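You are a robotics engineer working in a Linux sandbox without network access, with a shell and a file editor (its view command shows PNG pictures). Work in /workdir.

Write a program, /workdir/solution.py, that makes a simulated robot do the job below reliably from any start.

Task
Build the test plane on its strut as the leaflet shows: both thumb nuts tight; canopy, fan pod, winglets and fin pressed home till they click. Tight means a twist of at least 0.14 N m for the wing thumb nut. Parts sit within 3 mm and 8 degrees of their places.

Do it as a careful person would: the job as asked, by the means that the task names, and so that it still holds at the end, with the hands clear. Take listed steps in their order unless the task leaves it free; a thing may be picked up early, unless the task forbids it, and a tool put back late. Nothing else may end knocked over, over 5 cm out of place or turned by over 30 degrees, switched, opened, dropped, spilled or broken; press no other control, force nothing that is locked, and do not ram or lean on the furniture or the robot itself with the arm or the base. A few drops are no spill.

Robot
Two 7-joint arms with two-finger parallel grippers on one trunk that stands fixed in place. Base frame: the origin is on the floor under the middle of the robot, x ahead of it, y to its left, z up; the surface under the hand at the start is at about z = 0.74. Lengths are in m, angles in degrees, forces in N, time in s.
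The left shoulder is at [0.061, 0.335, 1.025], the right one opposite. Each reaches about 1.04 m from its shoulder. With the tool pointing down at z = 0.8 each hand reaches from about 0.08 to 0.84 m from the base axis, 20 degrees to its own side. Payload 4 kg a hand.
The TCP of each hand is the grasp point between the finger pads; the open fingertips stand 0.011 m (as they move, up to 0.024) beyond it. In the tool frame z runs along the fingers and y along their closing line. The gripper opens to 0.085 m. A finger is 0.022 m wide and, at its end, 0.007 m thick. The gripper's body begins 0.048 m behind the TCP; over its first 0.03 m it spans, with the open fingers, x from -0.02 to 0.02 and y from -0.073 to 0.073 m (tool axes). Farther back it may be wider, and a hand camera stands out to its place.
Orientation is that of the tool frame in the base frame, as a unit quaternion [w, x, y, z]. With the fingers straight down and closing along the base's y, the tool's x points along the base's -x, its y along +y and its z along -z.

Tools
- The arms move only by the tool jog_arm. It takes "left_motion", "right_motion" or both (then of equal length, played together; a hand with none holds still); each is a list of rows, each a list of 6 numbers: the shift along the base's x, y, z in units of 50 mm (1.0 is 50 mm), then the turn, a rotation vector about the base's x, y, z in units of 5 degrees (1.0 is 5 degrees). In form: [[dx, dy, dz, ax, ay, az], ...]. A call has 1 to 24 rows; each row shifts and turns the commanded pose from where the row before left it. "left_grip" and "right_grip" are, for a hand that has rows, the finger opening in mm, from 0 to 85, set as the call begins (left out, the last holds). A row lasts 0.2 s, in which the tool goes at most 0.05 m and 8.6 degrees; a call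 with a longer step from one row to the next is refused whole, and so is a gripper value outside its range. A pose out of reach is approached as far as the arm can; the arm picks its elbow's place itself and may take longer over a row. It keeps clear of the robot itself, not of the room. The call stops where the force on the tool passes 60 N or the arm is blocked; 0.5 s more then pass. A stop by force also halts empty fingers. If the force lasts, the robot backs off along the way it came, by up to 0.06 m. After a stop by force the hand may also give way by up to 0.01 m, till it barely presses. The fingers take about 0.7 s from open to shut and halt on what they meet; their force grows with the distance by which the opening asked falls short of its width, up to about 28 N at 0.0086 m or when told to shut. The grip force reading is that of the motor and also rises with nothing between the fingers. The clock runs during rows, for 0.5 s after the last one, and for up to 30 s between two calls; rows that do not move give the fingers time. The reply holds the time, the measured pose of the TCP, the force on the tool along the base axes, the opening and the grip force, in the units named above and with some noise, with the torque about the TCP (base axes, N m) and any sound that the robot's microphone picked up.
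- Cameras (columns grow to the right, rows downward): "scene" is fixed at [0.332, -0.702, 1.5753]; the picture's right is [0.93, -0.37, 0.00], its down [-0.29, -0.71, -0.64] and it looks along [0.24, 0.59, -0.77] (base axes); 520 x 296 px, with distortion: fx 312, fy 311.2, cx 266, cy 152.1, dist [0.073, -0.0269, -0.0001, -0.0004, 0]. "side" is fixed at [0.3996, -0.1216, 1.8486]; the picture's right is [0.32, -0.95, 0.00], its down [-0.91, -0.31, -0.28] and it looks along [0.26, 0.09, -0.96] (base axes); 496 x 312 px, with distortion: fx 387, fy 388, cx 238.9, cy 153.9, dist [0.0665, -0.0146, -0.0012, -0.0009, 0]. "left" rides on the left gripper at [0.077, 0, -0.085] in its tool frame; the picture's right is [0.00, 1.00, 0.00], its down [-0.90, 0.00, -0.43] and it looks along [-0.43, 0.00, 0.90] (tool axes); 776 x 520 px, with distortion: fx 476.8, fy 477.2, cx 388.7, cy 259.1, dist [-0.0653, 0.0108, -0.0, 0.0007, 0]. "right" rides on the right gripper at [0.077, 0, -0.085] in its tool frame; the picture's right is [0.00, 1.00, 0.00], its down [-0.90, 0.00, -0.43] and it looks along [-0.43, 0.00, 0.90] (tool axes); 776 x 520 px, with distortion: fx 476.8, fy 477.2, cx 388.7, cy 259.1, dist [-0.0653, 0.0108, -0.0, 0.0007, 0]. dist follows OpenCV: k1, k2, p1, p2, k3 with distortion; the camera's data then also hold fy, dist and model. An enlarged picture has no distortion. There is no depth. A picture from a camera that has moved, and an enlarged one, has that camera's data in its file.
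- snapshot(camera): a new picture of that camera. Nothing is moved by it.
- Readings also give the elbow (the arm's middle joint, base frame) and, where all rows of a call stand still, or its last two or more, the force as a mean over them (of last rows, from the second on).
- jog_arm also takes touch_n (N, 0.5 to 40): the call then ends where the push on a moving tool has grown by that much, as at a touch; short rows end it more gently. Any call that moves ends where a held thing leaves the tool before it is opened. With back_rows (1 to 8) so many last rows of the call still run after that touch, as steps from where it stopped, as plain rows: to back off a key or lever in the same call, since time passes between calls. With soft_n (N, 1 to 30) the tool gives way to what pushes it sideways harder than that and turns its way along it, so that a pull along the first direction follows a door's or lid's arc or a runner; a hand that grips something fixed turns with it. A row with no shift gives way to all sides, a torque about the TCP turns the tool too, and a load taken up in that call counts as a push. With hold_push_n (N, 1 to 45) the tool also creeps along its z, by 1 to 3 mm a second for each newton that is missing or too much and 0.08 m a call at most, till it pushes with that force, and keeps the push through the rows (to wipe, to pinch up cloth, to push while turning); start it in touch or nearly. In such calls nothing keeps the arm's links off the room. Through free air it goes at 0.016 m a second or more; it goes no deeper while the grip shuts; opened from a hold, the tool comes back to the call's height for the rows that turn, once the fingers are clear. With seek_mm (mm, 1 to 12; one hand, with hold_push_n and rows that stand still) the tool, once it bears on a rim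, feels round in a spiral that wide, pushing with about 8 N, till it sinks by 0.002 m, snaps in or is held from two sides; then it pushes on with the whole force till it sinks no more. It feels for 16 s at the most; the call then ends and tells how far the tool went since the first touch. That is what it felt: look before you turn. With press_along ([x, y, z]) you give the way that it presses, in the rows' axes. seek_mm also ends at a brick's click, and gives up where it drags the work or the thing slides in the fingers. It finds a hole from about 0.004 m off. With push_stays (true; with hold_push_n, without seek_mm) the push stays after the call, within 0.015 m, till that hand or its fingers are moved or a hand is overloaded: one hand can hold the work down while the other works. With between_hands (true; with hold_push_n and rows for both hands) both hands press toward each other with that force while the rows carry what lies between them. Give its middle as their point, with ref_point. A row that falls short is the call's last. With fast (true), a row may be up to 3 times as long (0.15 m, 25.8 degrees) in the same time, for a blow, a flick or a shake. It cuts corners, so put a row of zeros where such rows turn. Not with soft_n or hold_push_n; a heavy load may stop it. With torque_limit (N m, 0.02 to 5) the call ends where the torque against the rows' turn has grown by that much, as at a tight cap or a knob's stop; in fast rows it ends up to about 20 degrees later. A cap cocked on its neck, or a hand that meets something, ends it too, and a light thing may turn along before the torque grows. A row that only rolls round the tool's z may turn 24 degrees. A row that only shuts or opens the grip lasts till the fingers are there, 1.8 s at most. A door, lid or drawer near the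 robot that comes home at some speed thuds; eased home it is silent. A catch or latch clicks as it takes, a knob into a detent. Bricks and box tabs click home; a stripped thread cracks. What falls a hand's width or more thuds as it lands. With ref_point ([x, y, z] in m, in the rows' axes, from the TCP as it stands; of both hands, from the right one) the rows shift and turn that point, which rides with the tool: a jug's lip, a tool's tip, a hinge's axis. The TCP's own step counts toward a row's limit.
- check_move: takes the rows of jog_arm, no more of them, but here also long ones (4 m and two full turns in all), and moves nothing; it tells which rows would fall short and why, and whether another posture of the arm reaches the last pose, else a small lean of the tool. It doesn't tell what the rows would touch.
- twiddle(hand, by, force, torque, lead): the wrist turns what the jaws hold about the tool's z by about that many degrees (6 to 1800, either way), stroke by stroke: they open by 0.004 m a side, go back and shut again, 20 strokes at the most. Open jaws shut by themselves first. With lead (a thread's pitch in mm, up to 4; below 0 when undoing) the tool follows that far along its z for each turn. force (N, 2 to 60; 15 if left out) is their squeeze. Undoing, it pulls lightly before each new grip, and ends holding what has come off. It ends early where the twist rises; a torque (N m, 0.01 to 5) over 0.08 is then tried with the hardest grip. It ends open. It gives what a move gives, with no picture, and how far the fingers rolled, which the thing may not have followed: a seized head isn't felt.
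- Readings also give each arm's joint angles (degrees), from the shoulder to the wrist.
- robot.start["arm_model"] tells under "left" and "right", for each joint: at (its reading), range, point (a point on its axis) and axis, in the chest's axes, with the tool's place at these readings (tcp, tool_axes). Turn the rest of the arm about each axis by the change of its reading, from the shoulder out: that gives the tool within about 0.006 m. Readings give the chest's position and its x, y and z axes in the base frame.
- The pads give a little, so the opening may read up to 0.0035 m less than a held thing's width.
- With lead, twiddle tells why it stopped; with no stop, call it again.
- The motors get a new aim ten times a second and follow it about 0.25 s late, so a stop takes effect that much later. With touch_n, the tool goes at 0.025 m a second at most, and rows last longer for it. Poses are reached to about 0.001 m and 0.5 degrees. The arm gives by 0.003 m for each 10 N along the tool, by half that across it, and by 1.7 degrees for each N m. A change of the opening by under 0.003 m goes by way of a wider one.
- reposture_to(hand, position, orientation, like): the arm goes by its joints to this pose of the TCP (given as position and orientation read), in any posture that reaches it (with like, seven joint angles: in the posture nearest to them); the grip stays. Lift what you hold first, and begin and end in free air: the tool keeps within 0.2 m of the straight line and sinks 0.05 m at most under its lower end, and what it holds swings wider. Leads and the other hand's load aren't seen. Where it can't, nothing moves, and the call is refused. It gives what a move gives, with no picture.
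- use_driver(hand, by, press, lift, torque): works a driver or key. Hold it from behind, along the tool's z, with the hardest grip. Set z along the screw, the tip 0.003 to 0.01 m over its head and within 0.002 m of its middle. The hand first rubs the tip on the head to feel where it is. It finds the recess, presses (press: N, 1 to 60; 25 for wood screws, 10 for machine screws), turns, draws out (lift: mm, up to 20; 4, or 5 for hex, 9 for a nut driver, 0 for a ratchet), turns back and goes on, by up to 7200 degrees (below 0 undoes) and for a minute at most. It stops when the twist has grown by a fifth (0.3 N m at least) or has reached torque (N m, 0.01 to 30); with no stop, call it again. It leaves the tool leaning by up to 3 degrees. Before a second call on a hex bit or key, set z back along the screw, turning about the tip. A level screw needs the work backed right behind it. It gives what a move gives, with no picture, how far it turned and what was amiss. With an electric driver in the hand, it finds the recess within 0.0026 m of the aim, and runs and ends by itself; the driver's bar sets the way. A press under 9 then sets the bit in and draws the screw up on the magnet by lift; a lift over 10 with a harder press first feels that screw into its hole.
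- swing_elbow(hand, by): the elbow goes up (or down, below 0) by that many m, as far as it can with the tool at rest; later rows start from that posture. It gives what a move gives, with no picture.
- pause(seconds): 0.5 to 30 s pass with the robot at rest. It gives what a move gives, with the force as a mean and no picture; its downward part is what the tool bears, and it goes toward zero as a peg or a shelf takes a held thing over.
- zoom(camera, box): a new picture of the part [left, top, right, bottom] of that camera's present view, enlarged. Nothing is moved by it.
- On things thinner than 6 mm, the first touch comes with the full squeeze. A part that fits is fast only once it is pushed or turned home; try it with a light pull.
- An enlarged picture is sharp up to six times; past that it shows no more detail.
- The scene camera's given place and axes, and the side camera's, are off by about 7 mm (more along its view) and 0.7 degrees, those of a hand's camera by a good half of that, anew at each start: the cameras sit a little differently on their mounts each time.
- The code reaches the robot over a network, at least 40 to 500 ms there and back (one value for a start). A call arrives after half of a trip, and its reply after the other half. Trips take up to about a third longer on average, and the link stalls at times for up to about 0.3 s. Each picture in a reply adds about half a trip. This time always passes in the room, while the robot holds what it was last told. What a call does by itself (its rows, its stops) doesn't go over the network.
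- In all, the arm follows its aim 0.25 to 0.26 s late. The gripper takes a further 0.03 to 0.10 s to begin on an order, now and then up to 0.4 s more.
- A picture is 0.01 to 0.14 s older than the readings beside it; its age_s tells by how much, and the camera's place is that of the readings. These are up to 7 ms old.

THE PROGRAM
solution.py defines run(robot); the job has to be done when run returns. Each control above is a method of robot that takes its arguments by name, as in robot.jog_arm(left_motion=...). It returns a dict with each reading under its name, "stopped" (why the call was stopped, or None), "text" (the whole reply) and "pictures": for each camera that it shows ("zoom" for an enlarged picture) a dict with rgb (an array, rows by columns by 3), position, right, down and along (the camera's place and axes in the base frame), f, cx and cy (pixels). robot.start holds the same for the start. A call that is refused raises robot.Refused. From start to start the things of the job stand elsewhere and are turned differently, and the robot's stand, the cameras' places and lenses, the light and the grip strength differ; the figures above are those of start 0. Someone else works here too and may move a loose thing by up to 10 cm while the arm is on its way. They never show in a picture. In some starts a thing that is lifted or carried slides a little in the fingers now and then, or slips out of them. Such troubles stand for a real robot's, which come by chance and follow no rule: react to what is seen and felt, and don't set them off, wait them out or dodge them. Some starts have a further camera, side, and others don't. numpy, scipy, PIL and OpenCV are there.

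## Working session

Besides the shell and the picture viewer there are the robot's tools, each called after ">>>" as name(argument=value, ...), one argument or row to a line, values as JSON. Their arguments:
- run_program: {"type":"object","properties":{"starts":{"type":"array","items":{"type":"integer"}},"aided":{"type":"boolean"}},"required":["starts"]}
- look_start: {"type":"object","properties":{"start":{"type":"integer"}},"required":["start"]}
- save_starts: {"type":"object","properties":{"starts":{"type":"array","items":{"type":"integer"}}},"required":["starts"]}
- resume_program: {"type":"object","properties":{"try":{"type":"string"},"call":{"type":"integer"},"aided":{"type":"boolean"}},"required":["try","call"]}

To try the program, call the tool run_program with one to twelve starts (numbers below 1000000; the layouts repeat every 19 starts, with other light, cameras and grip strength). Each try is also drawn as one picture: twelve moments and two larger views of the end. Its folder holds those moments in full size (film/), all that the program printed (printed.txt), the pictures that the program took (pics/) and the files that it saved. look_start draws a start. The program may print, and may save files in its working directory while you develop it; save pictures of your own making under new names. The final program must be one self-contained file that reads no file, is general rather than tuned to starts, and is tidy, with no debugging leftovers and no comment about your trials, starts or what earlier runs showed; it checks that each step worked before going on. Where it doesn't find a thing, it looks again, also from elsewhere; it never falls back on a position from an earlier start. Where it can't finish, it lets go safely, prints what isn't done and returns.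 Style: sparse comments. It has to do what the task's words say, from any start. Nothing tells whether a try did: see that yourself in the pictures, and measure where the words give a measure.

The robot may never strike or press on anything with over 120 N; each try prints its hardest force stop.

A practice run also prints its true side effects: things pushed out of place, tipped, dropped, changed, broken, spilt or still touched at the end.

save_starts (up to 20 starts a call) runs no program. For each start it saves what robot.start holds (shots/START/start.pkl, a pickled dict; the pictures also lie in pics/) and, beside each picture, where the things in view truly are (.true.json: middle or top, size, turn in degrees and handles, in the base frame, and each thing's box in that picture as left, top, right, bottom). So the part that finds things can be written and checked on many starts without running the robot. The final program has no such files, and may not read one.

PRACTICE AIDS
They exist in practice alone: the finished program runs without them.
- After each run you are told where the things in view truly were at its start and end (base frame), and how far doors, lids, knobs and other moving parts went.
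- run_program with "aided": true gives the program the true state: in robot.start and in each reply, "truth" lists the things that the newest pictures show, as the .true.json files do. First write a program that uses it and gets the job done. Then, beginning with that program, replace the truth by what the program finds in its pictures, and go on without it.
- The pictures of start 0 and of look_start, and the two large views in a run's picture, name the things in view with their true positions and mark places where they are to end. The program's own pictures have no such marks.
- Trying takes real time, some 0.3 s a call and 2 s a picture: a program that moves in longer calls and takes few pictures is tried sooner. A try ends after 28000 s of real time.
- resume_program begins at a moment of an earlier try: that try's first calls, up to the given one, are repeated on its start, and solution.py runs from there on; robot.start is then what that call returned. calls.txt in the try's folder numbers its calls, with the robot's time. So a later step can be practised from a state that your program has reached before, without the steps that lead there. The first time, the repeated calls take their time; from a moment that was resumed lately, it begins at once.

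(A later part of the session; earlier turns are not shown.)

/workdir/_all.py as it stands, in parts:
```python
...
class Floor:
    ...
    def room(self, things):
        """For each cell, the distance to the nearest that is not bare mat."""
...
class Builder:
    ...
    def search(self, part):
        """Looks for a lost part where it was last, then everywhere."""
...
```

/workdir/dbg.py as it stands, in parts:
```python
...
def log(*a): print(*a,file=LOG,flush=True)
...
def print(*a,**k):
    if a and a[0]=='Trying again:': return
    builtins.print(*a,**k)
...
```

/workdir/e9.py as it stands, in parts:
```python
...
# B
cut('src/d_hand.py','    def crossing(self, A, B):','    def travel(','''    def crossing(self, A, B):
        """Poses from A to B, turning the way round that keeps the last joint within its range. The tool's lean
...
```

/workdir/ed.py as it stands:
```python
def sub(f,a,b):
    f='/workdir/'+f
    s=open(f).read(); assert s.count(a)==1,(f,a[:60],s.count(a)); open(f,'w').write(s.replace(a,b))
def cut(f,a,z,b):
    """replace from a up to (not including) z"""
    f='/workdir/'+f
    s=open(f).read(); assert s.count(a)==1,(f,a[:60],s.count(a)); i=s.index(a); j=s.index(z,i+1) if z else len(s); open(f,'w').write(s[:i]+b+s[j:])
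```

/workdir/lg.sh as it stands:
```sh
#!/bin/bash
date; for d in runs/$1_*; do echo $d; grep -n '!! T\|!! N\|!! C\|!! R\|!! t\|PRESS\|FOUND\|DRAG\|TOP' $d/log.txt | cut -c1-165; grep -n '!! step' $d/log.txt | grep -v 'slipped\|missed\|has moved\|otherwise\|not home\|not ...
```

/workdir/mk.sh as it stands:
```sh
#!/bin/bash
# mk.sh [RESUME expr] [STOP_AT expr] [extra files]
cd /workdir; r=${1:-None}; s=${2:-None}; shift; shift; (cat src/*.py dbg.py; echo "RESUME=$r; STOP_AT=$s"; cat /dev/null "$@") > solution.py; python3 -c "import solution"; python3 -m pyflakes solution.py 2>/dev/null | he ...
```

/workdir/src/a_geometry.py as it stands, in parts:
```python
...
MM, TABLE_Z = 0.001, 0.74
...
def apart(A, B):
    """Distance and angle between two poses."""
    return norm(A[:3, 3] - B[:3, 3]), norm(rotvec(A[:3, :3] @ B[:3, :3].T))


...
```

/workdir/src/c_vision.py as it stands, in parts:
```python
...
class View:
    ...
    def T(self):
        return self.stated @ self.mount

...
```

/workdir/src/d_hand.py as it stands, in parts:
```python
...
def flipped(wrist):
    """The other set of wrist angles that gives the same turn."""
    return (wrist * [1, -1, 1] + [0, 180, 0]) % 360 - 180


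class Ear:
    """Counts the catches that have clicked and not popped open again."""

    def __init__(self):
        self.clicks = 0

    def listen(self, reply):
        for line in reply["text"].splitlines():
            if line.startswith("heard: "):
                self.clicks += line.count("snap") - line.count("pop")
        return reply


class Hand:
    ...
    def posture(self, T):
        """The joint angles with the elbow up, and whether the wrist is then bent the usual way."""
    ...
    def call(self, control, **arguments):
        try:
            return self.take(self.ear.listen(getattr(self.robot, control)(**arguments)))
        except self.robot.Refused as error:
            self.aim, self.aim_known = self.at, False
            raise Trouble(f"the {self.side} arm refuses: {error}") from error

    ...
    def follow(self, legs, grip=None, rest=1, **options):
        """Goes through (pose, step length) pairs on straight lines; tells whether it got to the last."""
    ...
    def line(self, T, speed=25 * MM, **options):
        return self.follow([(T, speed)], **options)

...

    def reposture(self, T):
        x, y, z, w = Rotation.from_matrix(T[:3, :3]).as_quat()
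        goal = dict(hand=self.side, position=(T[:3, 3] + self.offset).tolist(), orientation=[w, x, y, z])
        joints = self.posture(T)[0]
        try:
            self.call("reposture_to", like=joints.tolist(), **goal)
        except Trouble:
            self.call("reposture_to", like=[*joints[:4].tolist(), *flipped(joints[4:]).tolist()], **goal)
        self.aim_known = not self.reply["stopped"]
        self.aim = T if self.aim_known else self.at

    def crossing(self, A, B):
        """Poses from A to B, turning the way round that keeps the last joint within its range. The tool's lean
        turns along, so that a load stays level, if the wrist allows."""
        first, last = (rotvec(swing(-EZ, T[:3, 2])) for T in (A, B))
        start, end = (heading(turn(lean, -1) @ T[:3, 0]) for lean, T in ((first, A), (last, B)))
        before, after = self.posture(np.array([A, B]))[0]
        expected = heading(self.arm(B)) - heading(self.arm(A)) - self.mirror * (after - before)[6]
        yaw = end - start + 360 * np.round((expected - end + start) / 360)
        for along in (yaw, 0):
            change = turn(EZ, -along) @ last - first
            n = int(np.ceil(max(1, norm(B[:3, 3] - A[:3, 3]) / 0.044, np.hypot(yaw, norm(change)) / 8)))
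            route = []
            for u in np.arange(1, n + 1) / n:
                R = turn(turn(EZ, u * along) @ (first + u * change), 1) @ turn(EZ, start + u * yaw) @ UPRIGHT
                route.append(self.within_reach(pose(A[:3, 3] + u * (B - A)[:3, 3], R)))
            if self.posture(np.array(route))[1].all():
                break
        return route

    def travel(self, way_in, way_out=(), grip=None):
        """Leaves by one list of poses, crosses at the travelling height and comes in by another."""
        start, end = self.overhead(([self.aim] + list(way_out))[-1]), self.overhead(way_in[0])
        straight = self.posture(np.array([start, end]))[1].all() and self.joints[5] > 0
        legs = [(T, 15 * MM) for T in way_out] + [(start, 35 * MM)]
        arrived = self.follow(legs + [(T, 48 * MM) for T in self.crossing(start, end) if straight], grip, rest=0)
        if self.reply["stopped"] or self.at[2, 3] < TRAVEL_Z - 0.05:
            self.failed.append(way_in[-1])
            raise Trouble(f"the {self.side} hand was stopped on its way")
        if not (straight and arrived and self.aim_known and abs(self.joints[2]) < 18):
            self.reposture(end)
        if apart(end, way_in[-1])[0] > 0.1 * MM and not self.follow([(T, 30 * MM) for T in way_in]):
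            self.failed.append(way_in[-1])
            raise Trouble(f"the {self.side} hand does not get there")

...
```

```bash
cd /workdir && cat dbg.py; sed -n 722,740p runs/045_start119/log.txt | cut -c1-420
```

```text
# ======== development only
import pickle, os, time, glob, sys, traceback
from PIL import Image
def desc(T): return f"{np.round(T[:3,3]*1000,1)} {np.round(Rotation.from_matrix(T[:3,:3]).as_euler('ZYX',degrees=True),1)}"
np.set_printoptions(suppress=True,linewidth=200)
FAILS=collections.Counter(); MOST_FAILS=10; LOG=None; TRUTH=[None]; NC=[0]; NP=[0]; TT=[0]
def log(*a): print(*a,file=LOG,flush=True)
class Wrap:
    def __init__(s,r): s.r=r; s.start=r.start; s.Refused=r.Refused
    def __getattr__(s,n):
        f=getattr(s.r,n)
        def g(**k):
            try: r=f(**k)
            except s.Refused as e: log('!! REFUSED',n,k if n!='jog_arm' else '',e); raise
            NC[0]+=1
            if n in('snapshot','zoom'): TRUTH[0]=r.get('truth'); return r
            side=k.get('hand') or ('left' if 'left_motion' in k else 'right'); TT[0]=r['t']
            ex=[l for l in r['text'].split('\n') if not l.startswith(('left_','right_','chest','t:','left j','right j'))]
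            ex=[l.replace('the commanded pose is now the measured one','').replace("the commanded pose now lies on the row's line, as far along as the tool got",'').replace('the force on the tool changed by as much as was asked','TOUCH') for l in ex]
            o={a:(len(b) if 'motion' in a else np.round(b,2).tolist() if a!='hand' else '') for a,b in k.items() if a not in('like','orientation','position','hand')}
            w,x,y,z=r[side+'_orientation']; R=Rotation.from_quat([x,y,z,w]).as_matrix()
            log(f"#{NC[0]} t{r['t']:.0f} {n[:4]} {side[0]}",' '.join(f"{a.split('_')[-1] if a.startswith(side) else a}={b}" for a,b in o.items()),'->',np.round(np.array(r[side+'_position'])*1000,1),f"tilt{angle(R[:,2],-EZ):.0f}",'F',r[side+'_ft_force'],f"w{r[side+'_grip_width']*1000:.1f}",'J',np.round(r[side+'_joint angles'])[[2,6]],*ex)
            return r
        return g
_picture=Hand.picture
def picture(self,target=None,radius=0.0):
    v=_picture(self,target,radius); NP[0]+=1; v.name=f'v{NC[0]:03d}'
    Image.fromarray(v.rgb).save(v.name+'.jpg',quality=93)
    pickle.dump(dict(position=v.stated[:3,3],right=v.stated[:3,0],down=v.stated[:3,1],along=v.stated[:3,2],f=v.f[0],fy=v.f[1],cx=v.c[0],cy=v.c[1],dist=v.dist,mount=v.mount.copy(),tool=self.at,opening=self.opening,side=self.side,truth=TRUTH[0]),open(v.name+'.pk','wb'))
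    log(f'#{NC[0]} picture',v.name,'zoom' if target is not None else 'wide'); return v
Hand.picture=picture
_fit=fit_edges; FITS=[]
def kind_of(shape): return next((k for k,s in SHAPES.items() if s is shape),'fuselage' if shape is FUSELAGE else 'rack' if shape is RACK else 'joined')
def fit_edges(views,shape,T,*a,**k):
    f=_fit(views,shape,T,*a,**k); who=[sys._getframe(i).f_code.co_name for i in (1,2,3)]
    if who[0]=='<genexpr>' and who[1]=='in_hand' or who[0] in('rated','attempt'): return f
    if 'recognise' not in who and 'find_rack' not in who and len(views):
        d=inv(T)@f.T
        log('   fit',who[who[0]=='refit'],kind_of(shape),f'score {f.score:.2f} n{f.count}','moved',np.round(d[:3,3]*1000,1),np.round(rotvec(d[:3,:3]),1))
        FITS.append((views[0].name,kind_of(shape),T,f.T,who[who[0]=='refit'])); pickle.dump(FITS,open('fits.pk','wb'))
    return f
_like=likeness
def likeness(*a,**k):
    r=_like(*a,**k)
    if sys._getframe(1).f_code.co_name in('check','in_place','find_racked','inspect'): log('   alike',round(r[0],2),round(r[1]/MM**2))
    return r
_rec=Scene.recognise
def recognise(self,part,views,*a,**k):
    t=time.process_time(); r=_rec(self,part,views,*a,**k); log('  recognise',part.kind,len(views),a,k,part.T is not None and desc(part.T),f'{time.process_time()-t:.1f}s'); return r
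Scene.recognise=recognise
_sg=Scene.sightings
def sightings(self,part,rays,earlier):
    r=_sg(self,part,rays,earlier); log('  sightings',part.kind,len(rays),len(earlier),[np.round(p*1000).tolist() for p in r[:4]],'true',truth_of(part.kind,part.last_seen if part.last_seen is not None else EZ)); return r
Scene.sightings=sightings
_gu=Scene.guesses
def guesses(self,part,point,views):
    t=time.process_time(); r=_gu(self,part,point,views); log('  guesses',np.round(point*1000),[[round(float(s),2) for s,_ in x[:2]] for x in r],f'{time.process_time()-t:.1f}s'); return r
Scene.guesses=guesses
_id=Scene.identify
def identify(self,part,point,views):
    t=time.process_time(); _id(self,part,point,views); t=time.process_time()-t; ok=part.T is not None; gs=[pose(point-part.shape.middle)]; T=part.T if ok else gs[0]
    pickle.dump(dict(kind=part.kind,index=self.parts.index(part),point=point,guesses=gs,views=[v.name for v in views],T=part.T,things=[(kind_of(s),P) for s,P in self.things([part])]),open(f'ident{NC[0]:03d}.pk','wb'))
    f=_fit(views,part.shape,T,np.full(6,1e-6),[0.7],self.things([part])); c=apply(T,part.shape.middle)
    log('== FOUND' if ok else '!! NOT IDENTIFIED',part.kind,np.round(c*1000,1),'up',np.round(T[2,:3],2),f'tilt {angle(T[:3,2],EZ):.0f} score {f.score:.2f} alike {_like(self.sights(part,views,c[2]),part.shape,T,False)[0]:.2f} {t:.1f}s','true',truth_of(part.kind,c))
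Scene.identify=identify
_ft=Builder.find_top
def find_top(self,part):
    _ft(self,part); log('== TOP',part.studied,np.round(part.T[2,:3],2),truth_of(part.kind,part.centre))
Builder.find_top=find_top
_fin=Builder.finish
def finish(self,part,place,*a,**k):
    r=_fin(self,part,place,*a,**k); log('== DONE' if r else '!! NOT DONE',part.kind); return r
Builder.finish=finish
_pr=Builder.press
def press(self,*a): log('== PRESS'); return _pr(self,*a)
Builder.press=press
_shift=Builder.shift
def shift(self,part,place,move):
    t=lambda w:f"{angle(w.poses[0][:3,2],-EZ):.0f}"
    log('== MOVE',part.kind,move.hand.side,'relay' if move.offset is None else 'mount',f'w{move.grasp.width:.0f} sq{move.grasp.square} tilt {t(move.pick[0])}/{t(move.put[0])} cost {move.cost:.1f} from',desc(part.T),'to',desc(move.goal))
    try: return _shift(self,part,place,move)
    except Trouble as e: log('!! TROUBLE',e); raise
Builder.shift=shift
_ver=Builder.sits
def sits(self,part,place,*a,**k):
    r=_ver(self,part,place,*a,**k)
    log('== SITS' if r else '!! NOT SITS',part.kind,part.T is not None and desc(inv(self.scene.seat(place))@part.T),truth_of(part.kind,self.scene.seat(place)[:3,3])); return r
Builder.sits=sits
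TRUE_NAMES={'battery':'flight battery','servo':'tail servo','wing':'main wing','fin':'tail fin','thumb nut':'wing thumb nut'}
def truth_of(kind,near):
    ts=[t for t in TRUTH[0] or [] if t['name']==TRUE_NAMES.get(kind,kind)]
    if not ts: return None
    t=min(ts,key=lambda t:norm(np.array(t['centre'])-near)); return t['centre'],t['yaw'],t['tilt']
_inh=Builder.in_hand
def in_hand(self,hand,part,view,*a):
    hold=part.hold; h=_inh(self,hand,part,view,*a); d=h@inv(hold); c=apply(hold,part.shape.middle); slid=abs((apply(d,c)-c)[2])>0.6*MM or (norm(rotvec(d[:3,:3]))>3.5)
    t=truth_of(part.kind,apply(hand.at,c)); e=t and (np.round((apply(inv(hand.at),np.array(t[0])-hand.offset)-c)*1000,1).tolist(),t[2],round(angle((hand.at@hold)[:3,2],EZ)))
    log('   hold',part.kind,'!! SLID' if slid else '',np.round((apply(d,c)-c)*1000,1),np.round(rotvec(d[:3,:3]),1),'true',e)
    FITS.append((view.name,part.kind,hand.at@hold,hand.at@h,'in_hand'))
    return h
Builder.in_hand=in_hand
def save(b):
    sc=b.scene; ix=lambda p:sc.parts.index(p)
    pickle.dump(dict(plane=sc.plane,rack=sc.rack,floor=(sc.floor.bare,sc.floor.top.astype(np.float16)),parts=[{k:v for k,v in p.__dict__.items() if k not in('shape','views')} for p in sc.parts],filled={sc.places.index(pl):ix(p) for pl,p in sc.filled.items()},tight=[sc.places.index(p) for p in b.tight],hands=[(h.mount,h.offset,h.aim) for h in b.hands]),open(f'state{NC[0]:03d}.pk','wb'))
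    log('-- state',NC[0])
_step=Builder.step
def step(self,place):
    if STOP_AT and place.kind==STOP_AT: raise SystemExit
    save(self)
    try: return _step(self,place)
    except Trouble as e:
        log('!! step',e); FAILS[place]+=1+3*('not to be found' in str(e))
        if FAILS[place]>=MOST_FAILS: give_up(self,place)
        raise
Builder.step=step
def give_up(b,place): raise SystemExit
_tighten=Builder.tighten
def tighten(self,place):
    save(self); log('== TIGHTEN')
    try: return _tighten(self,place)
    except Trouble as e:
        log('!! tighten',e); FAILS[place]+=1
        if FAILS[place]>=MOST_FAILS: raise SystemExit
        raise
Builder.tighten=tighten
def restore(b,path):
    d=pickle.load(open(path,'rb')); sc=b.scene=Scene(d['plane'],b.places); sc.rack=d['rack']
    sc.floor=Floor([],[]); sc.floor.bare=d['floor'][0]; sc.floor.top=np.where(d['floor'][1]<0.745,TABLE_Z,d['floor'][1].astype(float))
    for p,x in zip(sc.parts,d['parts']): p.__dict__.update(x)
    sc.filled={sc.places[i]:sc.parts[j] for i,j in d['filled'].items()}; b.tight={sc.places[i] for i in d['tight']}
    for h,(m,o,a) in zip(b.hands,d['hands']): h.mount[:]=m; h.offset=o; h.take(h.reply); h.aim=h.at
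    b.ear.clicks=sc.catches(); b.planner=Planner(sc,b.hands); sc.map_floor=lambda:None
import builtins
def print(*a,**k):
    if a and a[0]=='Trying again:': return
    builtins.print(*a,**k)
_run=run; _init=Hand.__init__
def run(robot):
    global LOG
    LOG=open('log.txt','w'); robot=Wrap(robot)
    if RESUME:
        folder,call=RESUME; NC[0]=call
        st=pickle.load(open(f"/workdir/shots/{int(folder.split('start')[1])%19}/start.pkl",'rb'))
        Hand.__init__=lambda s,r,side,start,ear:_init(s,r,side,st,ear)
        Builder.survey=lambda b:restore(b,f'/workdir/runs/{folder}/state{call:03d}.pk')
    try: _run(robot)
    except SystemExit: print('stopped on purpose')
    except Exception: log(traceback.format_exc()); print(traceback.format_exc()[-600:])
    print('sim time',TT[0],'calls',NC[0],'pictures',NP[0],'cpu',round(time.process_time()))
_drag=Builder.drag
def drag(self,part,move):
    log('== DRAG',part.kind,move.hand.side,desc(part.T),'to',desc(move.goal),'tool',desc(move.pick[0].poses[0])); return _drag(self,part,move)
Builder.drag=drag
def _traced(f):
    def g(*a):
        try: return f(*a)
        except Trouble: raise
        except Exception: log('!! CRASH',traceback.format_exc()); raise
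    return g
Builder.build=_traced(Builder.build); Builder.survey=_traced(Builder.survey)
#454 t1028 jog_ l motion=8 grip=55.0 -> [498.1   9.6 970.5] tilt1 F [0.3, -0.5, -0.1] w55.4 J [-14.  88.]
#455 t1030 jog_ l motion=6 -> [498.7  11.4 840. ] tilt1 F [0.6, 0.3, 0.7] w55.4 J [-12.  87.]
#456 picture v456 zoom
   fit check fan pod score 0.95 n174 moved [-0.1 -0.1 -0. ] [-0.   0.1 -0.1]
   alike 0.95 1850
#457 t1035 jog_ l touch_n=4 motion=9 -> [497.9  10.3 775.9] tilt1 F [-0.5, -0.2, -1.5] w55.4 J [-11.  86.]
#458 t1036 jog_ l touch_n=4 motion=2 -> [497.    9.5 769.5] tilt2 F [-0.2, 0.0, 0.5] w55.4 J [-12.  86.]
#459 t1038 jog_ l motion=3 grip=0.0 -> [497.3   9.6 770. ] tilt2 F [0.4, 0.8, 0.1] w40.1 J [-12.  86.]
#460 t1040 jog_ l motion=8 -> [498.2   8.6 971.5] tilt2 F [0.8, 0.5, -0.1] w40.1 J [-14.  88.]
!! REFUSED reposture_to {'like': [-20.737891748934352, 27.2394873336898, 0.0, 134.23953167873708, 89.73925535757701, -63.444400005151834, -20.51707219249903], 'hand': 'left', 'position': [0.4742745338758153, 0.19079049778146068, 0.97], 'orientation': [np.float64(0.26864980417341183), np.float64(0.7303984174084459), np.float64(-0.42169572290644286), np.float64(0.4653151102717789)]} it found no way there; nothing moved
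#461 t1046 repo l  -> [473.9 191.3 970.2] tilt65 F [-0.7, 0.2, -0.5] w40.1 J [  2. 160.]
#462 t1051 jog_ l motion=7 -> [472.3 185.9 971.1] tilt63 F [0.1, -0.2, -0.4] w40.1 J [-71. 157.] the left upper arm leant on something, up to 120 N hardest press of base, trunk or arm so far: 119 N stops so far: 1 stopped in row 1 (left hand): the arm was blocked (upper arm on something outside); 
#463 t1052 jog_ l motion=1 -> [472.5 186.  971.1] tilt63 F [0.8, -0.6, -0.2] w40.1 J [-71. 157.] hardest press of base, trunk or arm so far: 119 N stops so far: 1
#464 t1058 repo l  -> [497.    8.4 970. ] tilt1 F [-0.2, -0.6, 0.5] w40.1 J [-2. 93.] hardest press of base, trunk or arm so far: 119 N stops so far: 1
#465 t1060 jog_ l motion=8 -> [496.8   7.7 788.5] tilt2 F [-0.3, 0.5, -0.5] w40.1 J [-2. 93.] hardest press of base, trunk or arm so far: 119 N stops so far: 1
#466 t1061 jog_ l touch_n=2 motion=3 -> [498.2   8.9 776.2] tilt2 F [0.7, 0.4, -0.6] w40.1 J [-2. 94.] hardest press of base, trunk or arm so far: 119 N stops so far: 1
#467 t1063 jog_ l touch_n=1.5 motion=7 -> [497.9   9.4 770. ] tilt2 F [-0.5, -0.2, 0.8] w40.1 J [-2. 94.] hardest press of base, trunk or arm so far: 119 N stops so far: 1 stopped in row 7 (left hand): TOUCH; 
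#468 t1064 jog_ l motion=1 grip=55.0 -> [498.    9.4 770. ] tilt2 F [-0.8, -0.1, 0.1] w54.8 J [-2. 94.] hardest press of base, trunk or arm so far: 119 N stops so far: 1
#469 t1066 jog_ l motion=6 -> [500.3   9.5 840.1] tilt2 F [-0.1, -0.1, 0.7] w54.8 J [-3. 94.] hardest press of base, trunk or arm so far: 119 N stops so far: 1
```

```bash
cd /workdir && ls runs/045_start119 | grep -v '^v\|^state' | head -20; sed -n 458,464p runs/045_start119/calls.txt | cut -c1-300; python3 - <<'E'
import glob,re,collections
rows=[]
for f in sorted(glob.glob('runs/04[0-5]_*/log.txt')):
    ctx=''
    for l in open(f):
        if l.startswith('=='): 
            if 'MOVE' in l or 'TIGHTEN' in l or 'DRAG' in l: ctx=l[3:40].strip()
        m=re.search(r'^#(\d+) t\d+ (\w+) ([lr]) .*-> (\[.*?\]) tilt(\d+).* J \[\s*(-?\d+)\.\s+(-?\d+)\.\]',l)
        if m and abs(int(m[6]))>40: rows.append((f[5:18],m[1],m[3],m[4],m[5],int(m[6]),int(m[7]),ctx))
c=collections.Counter((r[2],r[5]>0,r[7].split()[0] if r[7] else '') for r in rows); print(c)
seen=set()
for r in rows:
    k=(r[0],r[2],r[7])
    if k in seen: continue
    seen.add(k)
    if r[2]=='l': print(r, min(x[5] for x in rows if (x[0],x[2],x[7])==k), max(x[5] for x in rows if (x[0],x[2],x[7])==k))
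E
```

```text
calls.txt
film.png
fits.pk
ident453.pk
log.txt
printed.txt
solution.py
458 1036.4 s jog_arm
459 1037.8 s jog_arm
460 1040.2 s jog_arm
461 1046.0 s reposture_to
462 1050.9 s jog_arm
463 1051.7 s jog_arm
464 1057.6 s reposture_to
Counter({('l', True, 'TIGHTEN'): 1218, ('l', False, 'TIGHTEN'): 649, ('r', False, 'TIGHTEN'): 358, ('r', True, 'TIGHTEN'): 195, ('r', False, 'MOVE'): 48, ('l', False, 'MOVE'): 40, ('r', True, 'MOVE'): 29, ('l', True, 'MOVE'): 28, ('l', True, 'DRAG'): 2, ('r', False, ''): 1, ('l', False, 'DRAG'): 1})
('041_start82/l', '204', 'l', '[450.3  58.8 971.3]', '5', -48, 95, 'MOVE tailplane right mount w40 sqTrue') -50 -48
('041_start82/l', '317', 'l', '[637.2 -55.3 864.7]', '0', -49, 78, 'TIGHTEN') -49 45
('041_start86/l', '176', 'l', '[671.6 199.2 969.2]', '0', -52, 110, 'MOVE wing left mount w40 sqTrue tilt') -52 -52
('041_start86/l', '232', 'l', '[662.7  43.2 864.1]', '0', -47, 74, 'TIGHTEN') -73 58
('041_start86/l', '310', 'l', '[ 300.3  330.7 1055.9]', '1', -45, 18, 'MOVE winglet right mount w22 sqTrue t') -45 -45
('041_start87/l', '152', 'l', '[608.6 355.  970.8]', '5', -41, 89, 'MOVE canopy left mount w38 sqTrue til') -45 -41
('041_start87/l', '216', 'l', '[411.1 155.2 970.8]', '0', -47, 38, 'MOVE thumb nut left mount w20 sqTrue') -49 -47
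('041_start87/l', '256', 'l', '[663.1  44.6 864.5]', '0', -45, 74, 'TIGHTEN') -74 57
('041_start88/l', '237', 'l', '[712.9  93.2 864.3]', '0', -43, 80, 'TIGHTEN') -60 71
('042_start90/l', '211', 'l', '[563.8 271.4 970.1]', '0', -42, 73, 'MOVE wing left mount w18 sqTrue tilt') -42 -42
('042_start90/l', '272', 'l', '[663.1  -5.6 864.6]', '0', -49, 77, 'TIGHTEN') -61 69
('042_start90/l', '355', 'l', '[ 298.7  330.  1056.7]', '0', 50, -26, 'MOVE winglet right mount w4 sqTrue ti') 50 50
('042_start91/l', '384', 'l', '[637.3  -5.7 864.9]', '0', -45, 75, 'TIGHTEN') -50 55
('042_start91/l', '425', 'l', '[ 298.7  332.6 1055.3]', '0', 43, -16, 'MOVE winglet right mount w22 sqTrue t') 43 43
('042_start92/l', '369', 'l', '[636.4  -6.4 863.6]', '0', -57, 70, 'TIGHTEN') -57 55
('042_start93/l', '312', 'l', '[636.9  -5.8 864.9]', '0', -50, 73, 'TIGHTEN') -50 50
('042_start94/l', '148', 'l', '[623.4 132.2 970.8]', '0', 52, -88, 'MOVE canopy left mount w38 sqTrue til') 52 52
('042_start94/l', '208', 'l', '[625.6 307.  969.5]', '0', 57, -68, 'MOVE wing left mount w18 sqTrue tilt') 57 57
('042_start94/l', '263', 'l', '[662.9  44.4 864.3]', '0', -49, 73, 'TIGHTEN') -73 59
('042_start95/l', '352', 'l', '[637.2  -5.3 865.1]', '0', -55, 71, 'TIGHTEN') -55 52
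('042_start96/l', '383', 'l', '[636.9  -6.  864.1]', '0', -47, 74, 'TIGHTEN') -50 52
('042_start97/l', '249', 'l', '[471.1 496.9 970.1]', '0', -41, 58, 'MOVE wing left mount w18 sqTrue tilt') -52 64
('042_start97/l', '379', 'l', '[662.5 445.4 863.9]', '0', -66, 60, 'TIGHTEN') -78 78
('042_start97/l', '468', 'l', '[673.7 152.3 970.3]', '5', 66, -88, 'MOVE winglet left mount w4 sqTrue til') 66 66
('043_start100/', '106', 'l', '[674.  182.1 970.6]', '0', 49, -86, 'MOVE battery left mount w23 sqTrue ti') 49 49
('043_start100/', '142', 'l', '[675.4 148.2 969.3]', '0', 48, -91, 'MOVE receiver left mount w24 sqTrue t') 48 48
('043_start100/', '201', 'l', '[675.1 182.8 970.5]', '0', 41, -89, 'MOVE canopy left mount w38 sqTrue til') 41 41
('043_start100/', '238', 'l', '[531.5 373.3 970.1]', '5', 42, -70, 'MOVE tailplane left mount w40 sqTrue') 42 42
('043_start100/', '299', 'l', '[713.4  95.1 864.1]', '0', -45, 79, 'TIGHTEN') -63 67
('043_start101/', '211', 'l', '[452.   58.5 971.1]', '5', -44, 97, 'MOVE tailplane right mount w40 sqTrue') -46 -44
('043_start101/', '320', 'l', '[637.2 -55.7 863.9]', '0', -48, 78, 'TIGHTEN') -48 43
('043_start103/', '150', 'l', '[568.8 328.1 970.3]', '5', -41, 74, 'MOVE canopy left mount w38 sqTrue til') -41 -41
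('043_start103/', '281', 'l', '[663.   44.6 863.8]', '0', -50, 73, 'TIGHTEN') -72 59
('043_start104/', '271', 'l', '[663.2 144.9 863.9]', '1', -53, 66, 'TIGHTEN') -80 63
('043_start104/', '347', 'l', '[ 650.9 -100.5  969.5]', '20', -53, -131, 'MOVE winglet left mount w4 sqTrue til') -53 -53
('043_start105/', '178', 'l', '[669.7 198.5 969.7]', '0', -52, 110, 'MOVE wing left mount w40 sqTrue tilt') -52 -52
('043_start105/', '236', 'l', '[662.9  44.5 863.4]', '0', -48, 73, 'TIGHTEN') -73 59
('043_start106/', '178', 'l', '[608.4 355.  971. ]', '5', -41, 89, 'MOVE canopy left mount w38 sqTrue til') -44 -41
('043_start106/', '243', 'l', '[410.1 154.5 970. ]', '0', -47, 38, 'MOVE thumb nut left mount w20 sqTrue') -49 -47
('043_start106/', '286', 'l', '[663.2  44.3 864.3]', '0', -53, 72, 'TIGHTEN') -73 58
('043_start107/', '262', 'l', '[712.4  92.8 863.6]', '0', 43, -78, 'TIGHTEN') -61 69
('043_start98/l', '150', 'l', '[460.   86.2 969.9]', '0', -56, 104, 'MOVE canopy left mount w38 sqTrue til') -56 55
('043_start98/l', '226', 'l', '[430.4 170.1 969.9]', '0', -41, 43, 'MOVE thumb nut left mount w20 sqTrue') -43 -41
('043_start98/l', '266', 'l', '[662.   -8.  864.6]', '0', -48, 78, 'TIGHTEN') -60 71
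('044_start105/', '182', 'l', '[669.5 198.6 970.4]', '0', -53, 109, 'MOVE wing left mount w40 sqTrue tilt') -53 -53
('044_start105/', '237', 'l', '[662.9  44.5 863.9]', '0', -48, 74, 'TIGHTEN') -73 59
('044_start109/', '264', 'l', '[662.9  -6.4 864.3]', '0', -48, 78, 'TIGHTEN') -60 71
('044_start109/', '345', 'l', '[ 298.6  330.3 1055.3]', '0', 52, -29, 'MOVE winglet right mount w4 sqTrue ti') 52 52
('044_start110/', '306', 'l', '[637.2  -5.3 864.7]', '0', -54, 71, 'TIGHTEN') -54 53
('044_start111/', '307', 'l', '[636.7  -5.9 865.2]', '0', -48, 73, 'TIGHTEN') -48 52
('044_start112/', '276', 'l', '[636.6  -6.8 864.6]', '0', -52, 72, 'TIGHTEN') -52 54
('044_start113/', '138', 'l', '[625.  133.  969.5]', '0', 53, -88, 'MOVE canopy left mount w38 sqTrue til') 53 53
('044_start113/', '192', 'l', '[626.2 307.7 969.8]', '0', 57, -68, 'MOVE wing left mount w18 sqTrue tilt') 57 57
('044_start113/', '271', 'l', '[663.2  44.4 864.8]', '0', -50, 73, 'TIGHTEN') -74 58
('044_start114/', '261', 'l', '[517.7 141.2 970.1]', '0', 41, -84, 'MOVE wing left mount w18 sqTrue tilt') 41 41
('044_start114/', '367', 'l', '[636.7  -5.7 864.5]', '0', -53, 72, 'TIGHTEN') -53 52
('044_start115/', '343', 'l', '[636.8  -6.1 864.5]', '0', -53, 72, 'TIGHTEN') -53 52
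('045_start116/', '137', 'l', '[396.9 197.6 969.1]', '14', -43, 126, 'MOVE canopy left relay w38 sqFalse ti') -43 -43
('045_start116/', '263', 'l', '[432.5 477.6 969.2]', '5', -41, 90, 'MOVE tailplane left mount w40 sqTrue') -41 47
('045_start116/', '293', 'l', '[487.6 269.1 969.7]', '0', -45, 55, 'MOVE thumb nut left mount w20 sqTrue') -47 -45
('045_start116/', '360', 'l', '[663.  443.9 864.3]', '0', -59, 63, 'TIGHTEN') -78 72
('045_start117/', '128', 'l', '[461.3  89.2 971.4]', '0', -43, 111, 'MOVE canopy left mount w38 sqTrue til') -43 54
('045_start117/', '251', 'l', '[664.3  -6.4 864.2]', '0', 42, -79, 'TIGHTEN') -60 71
('045_start117/', '330', 'l', '[ 298.5  330.9 1053. ]', '1', 48, -22, 'MOVE winglet right mount w4 sqTrue ti') 48 48
('045_start119/', '102', 'l', '[675.7 183.8 969.3]', '0', 49, -86, 'MOVE battery left mount w23 sqTrue ti') 49 49
('045_start119/', '136', 'l', '[677.5 146.7 969.7]', '0', 47, -92, 'MOVE receiver left mount w24 sqTrue t') 47 47
('045_start119/', '199', 'l', '[676.2 183.4 969.4]', '0', 41, -89, 'MOVE canopy left mount w38 sqTrue til') 41 41
('045_start119/', '235', 'l', '[532.3 374.  970.6]', '5', 41, -69, 'MOVE tailplane left mount w40 sqTrue') 41 41
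('045_start119/', '303', 'l', '[713.   93.8 865.3]', '0', -45, 79, 'TIGHTEN') -60 71
('045_start119/', '462', 'l', '[472.3 185.9 971.1]', '63', -71, 157, 'MOVE fan pod left relay w41 sqTrue ti') -71 -71
('045_start119/', '494', 'l', '[675.9  89.5 970.5]', '0', 50, -99, 'MOVE fan pod left mount w30 sqTrue ti') 50 50
('045_start120/', '206', 'l', '[451.9  58.2 971.7]', '5', -47, 96, 'MOVE tailplane right mount w40 sqTrue') -49 -47
('045_start120/', '269', 'l', '[438.6  49.7 969.4]', '5', -42, 102, 'MOVE wing right mount w18 sqTrue tilt') -42 -42
('045_start120/', '379', 'l', '[637.  -55.5 864.2]', '0', -45, 78, 'TIGHTEN') -45 45
('045_start122/', '120', 'l', '[625.8 134.2 963. ]', '1', 42, -92, 'MOVE battery left mount w23 sqTrue ti') 42 42
('045_start122/', '227', 'l', '[528.4 327.4 970.2]', '5', -42, 66, 'DRAG tailplane left [573.4 365.5 748.') -42 -42
('045_start122/', '344', 'l', '[662.9  43.9 865. ]', '0', -50, 73, 'TIGHTEN') -73 59
('045_start122/', '424', 'l', '[ 628.1 -197.8  969.8]', '30', -75, 41, 'MOVE winglet left mount w4 sqTrue til') -75 -75
('045_start123/', '263', 'l', '[663.  144.1 863.9]', '0', -52, 67, 'TIGHTEN') -80 77
('045_start123/', '433', 'l', '[547.8  65.5 969.3]', '44', 70, -30, 'DRAG winglet left [577.5 131.7 756.6]') 70 89
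('045_start123/', '557', 'l', '[515.6 244.5 969.1]', '0', 62, -106, 'MOVE fan pod left mount w30 sqTrue ti') 62 62
('045_start124/', '178', 'l', '[671.4 199.2 970.5]', '0', -52, 109, 'MOVE wing left mount w40 sqTrue tilt') -52 -52
('045_start124/', '242', 'l', '[662.6  43.5 864.5]', '0', -49, 73, 'TIGHTEN') -73 58
('045_start124/', '322', 'l', '[ 299.1  326.4 1054.2]', '0', -44, 15, 'MOVE winglet right mount w22 sqTrue t') -44 -44
```

```bash
cd /workdir && cat runs/0[2-4]*_*/log.txt | grep '^#[0-9]* t' | sed 's/.* J \[[^]]*\]//' | sed 's/[-0-9.]\+/N/g' | sed 's/hardest press of base, trunk or arm so far: N N//; s/stops so far: N//; s/left\|right/S/g' | cut -c1-190 | sort | uniq -c | sort -rn | head -40
```

```text
  36769 
   1224  stopped in row N (S hand): TOUCH; 
    250  heard: snap stopped in row N (S hand): TOUCH; 
    212  the S tool went since the first touch: [N, N, N] stopped in row N (S hand): it sank and bears again, or is held from two sides; 
    166  stopped in row N (S hand): the torque grew by the amount asked; 
    161  fingers rolled: N strokes: N stopped: the twist at the wrist rose to the torque asked for
    114   
     82  heard: snap
     65  the S tool went since the first touch: [N, N, N] heard: snap stopped in row N (S hand): it sank and bears again, or is held from two sides; 
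     29  stopped in row N (S hand): the held thing S the tool; 
     29  heard: thud stopped in row N (S hand): the held thing S the tool; 
     28  the S tool went since the first touch: [N, N, N]
     25  heard: thud
     13  S hand out of reach, approached as far as the arm can: row N (row N: joint N at its end (N is at the shoulder); short by N m and N degrees)
     10  fingers rolled: N strokes: N
      6  fingers rolled: N strokes: N stopped: the jaws are shut, and hold nothing
      6    stopped in row N (S hand): TOUCH; 
      5  the S upper arm leant on something, up to N N   stopped in row N (S hand): the arm was blocked (upper arm on something outside); the commanded pose is now the measured one
      5  S hand out of reach, approached as far as the arm can: row N (row N: the arm would meet the other arm; short by N m and N degrees)
      3  heard: snap   stopped in row N (S hand): TOUCH; 
      3  heard: snap  
      3  heard: pop
      2  the S upper arm leant on something, up to N N  stopped in row N (S hand): the arm was blocked (upper arm on something outside); the commanded pose is now the measured one
      2  stopped (S hand): the held thing S the tool; 
      2  heard: thud, thud stopped in row N (S hand): the held thing S the tool; 
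      2  heard: thud, thud
      1  the S upper arm leant on something, up to N N   stopped in row N (S hand): the arm was blocked; the commanded pose is now the measured one
      1  the S upper arm leant on something, up to N N   stopped in row N (S hand): the arm was blocked (upper arm on something outside); 
      1  the S tool went since the first touch: [N, N, N] stopped in row N (S hand): the held thing S the tool; 
      1  the S tool went since the first touch: [N, N, N] stopped in row N (S hand): it sank and bears again, or is held from two sides; the commanded pose is now the measured one
      1  heard: thud stopped in row N (S hand): the held thing S the tool; the commanded pose is now the measured one
      1  fingers rolled: N strokes: N stopped: the grip shut on nothing
```

```bash
cd /workdir && cp -r src old/src_046 && python3 - <<'E'
from ed import *
f='src/d_hand.py'
cut(f,'    def reposture(self, T):','    def crossing(self, A, B):','''    def reposture(self, T, then=()):
        """Goes to T by the joints, with the wrist so that it reaches the later poses too; tells whether it did."""
        x, y, z, w = Rotation.from_matrix(T[:3, :3]).as_quat()
        goal = dict(hand=self.side, position=(T[:3, 3] + self.offset).tolist(), orientation=[w, x, y, z])
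        joints = self.posture(np.array([T, *then]))[0]
        wrists = np.where(joints[:, 5:6] * joints[0, 5] >= 0, joints[:, 4:], flipped(joints[:, 4:]))
        for wrists in wrists, flipped(wrists):
            # Near a joint's limit the arm would swing its elbow out, heedless of the room.
            if np.abs(wrists).max() < 163:
                try:
                    self.call("reposture_to", like=np.r_[joints[0, :4], wrists[0]].tolist(), **goal)
                except Trouble:
                    continue
                self.aim_known = not self.reply["stopped"]
                self.aim = T if self.aim_known else self.at
                return self.aim_known
        return False

''')
sub(f,'''        if not (straight and arrived and self.aim_known and abs(self.joints[2]) < 18):
            self.reposture(end)
        if apart(end, way_in[-1])[0] > 0.1 * MM and not self.follow([(T, 30 * MM) for T in way_in]):
''','''        arrived = (straight and arrived and self.aim_known and abs(self.joints[2]) < 18) or self.reposture(end, way_in)
        if not (arrived and (apart(end, way_in[-1])[0] < 0.1 * MM or self.follow([(T, 30 * MM) for T in way_in]))):
''')
E
cat ed.py; sed -n '/def reposture/,/def crossing/p' src/d_hand.py; grep -n "reposture" src/*.py
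```

```text
def sub(f,a,b):
    f='/workdir/'+f
    s=open(f).read(); assert s.count(a)==1,(f,a[:60],s.count(a)); open(f,'w').write(s.replace(a,b))
def cut(f,a,z,b):
    """replace from a up to (not including) z"""
    f='/workdir/'+f
    s=open(f).read(); assert s.count(a)==1,(f,a[:60],s.count(a)); i=s.index(a); j=s.index(z,i+1) if z else len(s); open(f,'w').write(s[:i]+b+s[j:])
    def reposture(self, T, then=()):
        """Goes to T by the joints, with the wrist so that it reaches the later poses too; tells whether it did."""
        x, y, z, w = Rotation.from_matrix(T[:3, :3]).as_quat()
        goal = dict(hand=self.side, position=(T[:3, 3] + self.offset).tolist(), orientation=[w, x, y, z])
        joints = self.posture(np.array([T, *then]))[0]
        wrists = np.where(joints[:, 5:6] * joints[0, 5] >= 0, joints[:, 4:], flipped(joints[:, 4:]))
        for wrists in wrists, flipped(wrists):
            # Near a joint's limit the arm would swing its elbow out, heedless of the room.
            if np.abs(wrists).max() < 163:
                try:
                    self.call("reposture_to", like=np.r_[joints[0, :4], wrists[0]].tolist(), **goal)
                except Trouble:
                    continue
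                self.aim_known = not self.reply["stopped"]
                self.aim = T if self.aim_known else self.at
                return self.aim_known
        return False

    def crossing(self, A, B):
src/d_hand.py:192:    def reposture(self, T, then=()):
src/d_hand.py:202:                    self.call("reposture_to", like=np.r_[joints[0, :4], wrists[0]].tolist(), **goal)
src/d_hand.py:238:        arrived = (straight and arrived and self.aim_known and abs(self.joints[2]) < 18) or self.reposture(end, way_in)
src/g_build.py:53:            hand.reposture(hand.viewpoint(np.r_[0.62, 0.8 * hand.shoulder[1], TABLE_Z], 0.5, 0, 25.4))
```

```bash
cd /workdir && grep -c "leant on" runs/0*_*/log.txt | grep -v ':0'; grep -n -B3 "leant on" runs/020_start3/log.txt | cut -c1-200 | head -60; grep -n "would meet the other arm\|at its end" runs/0[34]*_*/log.txt | cut -c1-260
```

```text
runs/020_start3/log.txt:8
runs/045_start119/log.txt:1
503-== SITS thumb nut [0.3 1.1 0.6] [-0.  -0.1  0.1] 
504--- state 333
505-== MOVE winglet right mount roll0 w4 sqTrue tilt 0/0 cost 0.0 from [ 672.9 -284.2  751.9] [89.9  0.   0. ] to [484.1  -9.6 825.2] [89.8 -0.1  0. ]
506:#334 t965 jog_ l motion=15 -> [ 351.9  258.3 1024.1] tilt0 F [0.0, -0.4, -0.3] w0.0 J [-104.  -53.] the left upper arm leant on something, up to 41 N stops so far: 1 stopped in row 13 (left hand):
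--
508-!! step the left hand was stopped on its way
509--- state 334
510-== MOVE winglet right mount roll0 w4 sqTrue tilt 0/0 cost 0.0 from [ 672.9 -284.2  751.9] [89.9  0.   0. ] to [484.1  -9.6 825.2] [89.8 -0.1  0. ]
511:#335 t966 jog_ l motion=5 -> [ 343.   268.6 1027.9] tilt0 F [0.7, -0.5, -0.4] w0.0 J [-106.  -52.] the left upper arm leant on something, up to 31 N stops so far: 2 stopped in row 2 (left hand): t
--
513-!! step the left hand was stopped on its way
514--- state 335
515-== MOVE winglet right mount roll0 w4 sqTrue tilt 0/0 cost 0.0 from [ 672.9 -284.2  751.9] [89.9  0.   0. ] to [484.1  -9.6 825.2] [89.8 -0.1  0. ]
516:#336 t968 jog_ l motion=4 -> [ 334.6  271.6 1033.9] tilt1 F [-0.8, 0.1, -0.4] w0.0 J [-107.  -49.] the left upper arm leant on something, up to 55 N hardest press of base, trunk or arm so far: 52 
--
518-!! step the left hand was stopped on its way
519--- state 336
520-== MOVE winglet right mount roll0 w4 sqTrue tilt 0/0 cost 0.0 from [ 672.9 -284.2  751.9] [89.9  0.   0. ] to [484.1  -9.6 825.2] [89.8 -0.1  0. ]
521:#337 t970 jog_ l motion=4 -> [ 324.2  285.6 1039.6] tilt1 F [-1.1, 0.1, -0.5] w0.0 J [-110.  -46.] the left upper arm leant on something, up to 45 N hardest press of base, trunk or arm so far: 52 
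--
523-!! step the left hand was stopped on its way
524--- state 337
525-== MOVE winglet right mount roll0 w4 sqTrue tilt 0/0 cost 0.0 from [ 672.9 -284.2  751.9] [89.9  0.   0. ] to [484.1  -9.6 825.2] [89.8 -0.1  0. ]
526:#338 t971 jog_ l motion=4 -> [ 314.7  299.8 1044.5] tilt1 F [-0.5, -0.4, 0.2] w0.0 J [-113.  -46.] the left upper arm leant on something, up to 27 N hardest press of base, trunk or arm so far: 52 
--
528-!! step the left hand was stopped on its way
529--- state 338
530-== MOVE winglet right mount roll0 w4 sqTrue tilt 0/0 cost 0.0 from [ 672.9 -284.2  751.9] [89.9  0.   0. ] to [484.1  -9.6 825.2] [89.8 -0.1  0. ]
531:#339 t972 jog_ l motion=3 -> [ 312.   301.8 1047.1] tilt2 F [0.2, 0.5, -0.6] w0.0 J [-115.  -46.] the left upper arm leant on something, up to 40 N hardest press of base, trunk or arm so far: 52 N
--
533-!! step the left hand was stopped on its way
534--- state 339
535-== MOVE winglet right mount roll0 w4 sqTrue tilt 0/0 cost 0.0 from [ 672.9 -284.2  751.9] [89.9  0.   0. ] to [484.1  -9.6 825.2] [89.8 -0.1  0. ]
536:#340 t974 jog_ l motion=3 -> [ 309.4  304.8 1049.3] tilt2 F [0.9, -0.1, 1.4] w0.0 J [-116.  -43.] the left upper arm leant on something, up to 63 N hardest press of base, trunk or arm so far: 62 N
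--
538-!! step the left hand was stopped on its way
539--- state 340
540-== MOVE winglet right mount roll0 w4 sqTrue tilt 0/0 cost 0.0 from [ 672.9 -284.2  751.9] [89.9  0.   0. ] to [484.1  -9.6 825.2] [89.8 -0.1  0. ]
541:#341 t976 jog_ l motion=3 -> [ 303.2  318.7 1053.1] tilt2 F [-0.4, 0.6, 0.5] w0.0 J [-118.  -40.] the left upper arm leant on something, up to 28 N hardest press of base, trunk or arm so far: 62 N
runs/030_start38/log.txt:67:#45 t114 jog_ r motion=6 -> [ 507.1 -365.5  844.9] tilt45 F [0.0, -0.1, -0.4] w0.0 J [-85.  80.] right hand out of reach, approached as far as the arm can: row 5 (row 5: joint 4 at its end (1 is at the shoulder); short by 0.019 m an
runs/033_start52/log.txt:1062:#685 t1702 jog_ r hold_push_n=10 press_along=[-0.0, 0.0, -1.0] motion=6 -> [767.  -24.1 862.3] tilt35 F [-3.2, 0.5, 9.3] w3.7 J [  -9. -100.] right hand out of reach, approached as far as the arm can: row 1 (row 1: joint 4 at its 
runs/033_start52/log.txt:1063:#686 t1703 jog_ r hold_push_n=16 press_along=[-0.0, 0.0, -1.0] motion=6 -> [767.  -24.1 862.3] tilt35 F [-3.3, 0.7, 8.1] w3.7 J [  -9. -100.] right hand out of reach, approached as far as the arm can: row 1 (row 1: joint 4 at its 
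runs/036_start59/log.txt:196:#124 t263 jog_ r motion=24 grip=85.0 -> [536.7 386.2 977.9] tilt45 F [0.0, -0.3, 0.5] w85.1 J [-36.  71.] right hand out of reach, approached as far as the arm can: row 22 (row 22: the arm would meet the other arm; short by 0.012 m
```

```bash
cd /workdir && python3 - <<'E'
from ed import *
f='src/d_hand.py'
sub(f,'''[1].all() and self.joints[5] > 0
''','''[1].all() and self.joints[5] > 0 and abs(self.joints[2]) < 40
''')
sub(f,'''    """Counts the catches that have clicked and not popped open again."""
''','''    """Counts the catches that have clicked and not popped open again, and passes on word of a bump."""
''')
sub(f,'''                self.clicks += line.count("snap") - line.count("pop")
''','''                self.clicks += line.count("snap") - line.count("pop")
            elif "leant on" in line:
                print("Bump:", line)
''')
E
sed -i "s/'!! T\\\\|/'leant\\\\|!! T\\\\|/" lg.sh; cat lg.sh; python3 unused.py; awk 'length>120{print FILENAME": "FNR}' src/*.py; ./mk.sh None None
```

```text
#!/bin/bash
date; for d in runs/$1_*; do echo $d; grep -n 'leant\|!! T\|!! N\|!! C\|!! R\|!! t\|PRESS\|FOUND\|DRAG\|TOP' $d/log.txt | cut -c1-165; grep -n '!! step' $d/log.txt | grep -v 'slipped\|missed\|has moved\|otherwise\|not home\|not go into'; done
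unused def run
Counter({110: 124, 120: 5})
['# ---------------------------------------------------------------- geometry', '# ------------------------------------------------- the kit, in mm, x forward', '# Only these marks tell the top of a brick from its bottom.', '# ---------------------------------------------------------------- the hand', '# ------------------------------------------------------------------ vision', '# Log ratios red/green and green/blue against the mat, with their spreads.', '# Glare makes yellow look as pale as wood.', '# ------------------------------------------------------------------ motion', "# Near a joint's limit the arm would swing its elbow out, heedless of the room.", '# ------------------------------------------------------------------- scene', "# A wide thing may rise as steeply as the leaflet does; past the mat's ends there may be a wall.", '# ---------------------------------------------------------------- planning', "# The closing direction (degrees from the part's x) and its roll, the width, the middle of the grip, and a cost.", '# By how many degrees the closing line may be rolled and turned off a pinch when a part is only shifted.', '# What may point up as a fallen part is set down on its way to standing upright, and once it has come to rest.', '# Shifting a fallen part as it lies is the last resort, but comes first off the plane or after a miss.', '# ---------------------------------------------------------------- the job', '# Looking', '# Handling', '# Held by its edges, a plate settles along their wedge and turns in its own plane.', '# A part whose attitude is in doubt is first put where it can be seen better.']
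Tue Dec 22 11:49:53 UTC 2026
```

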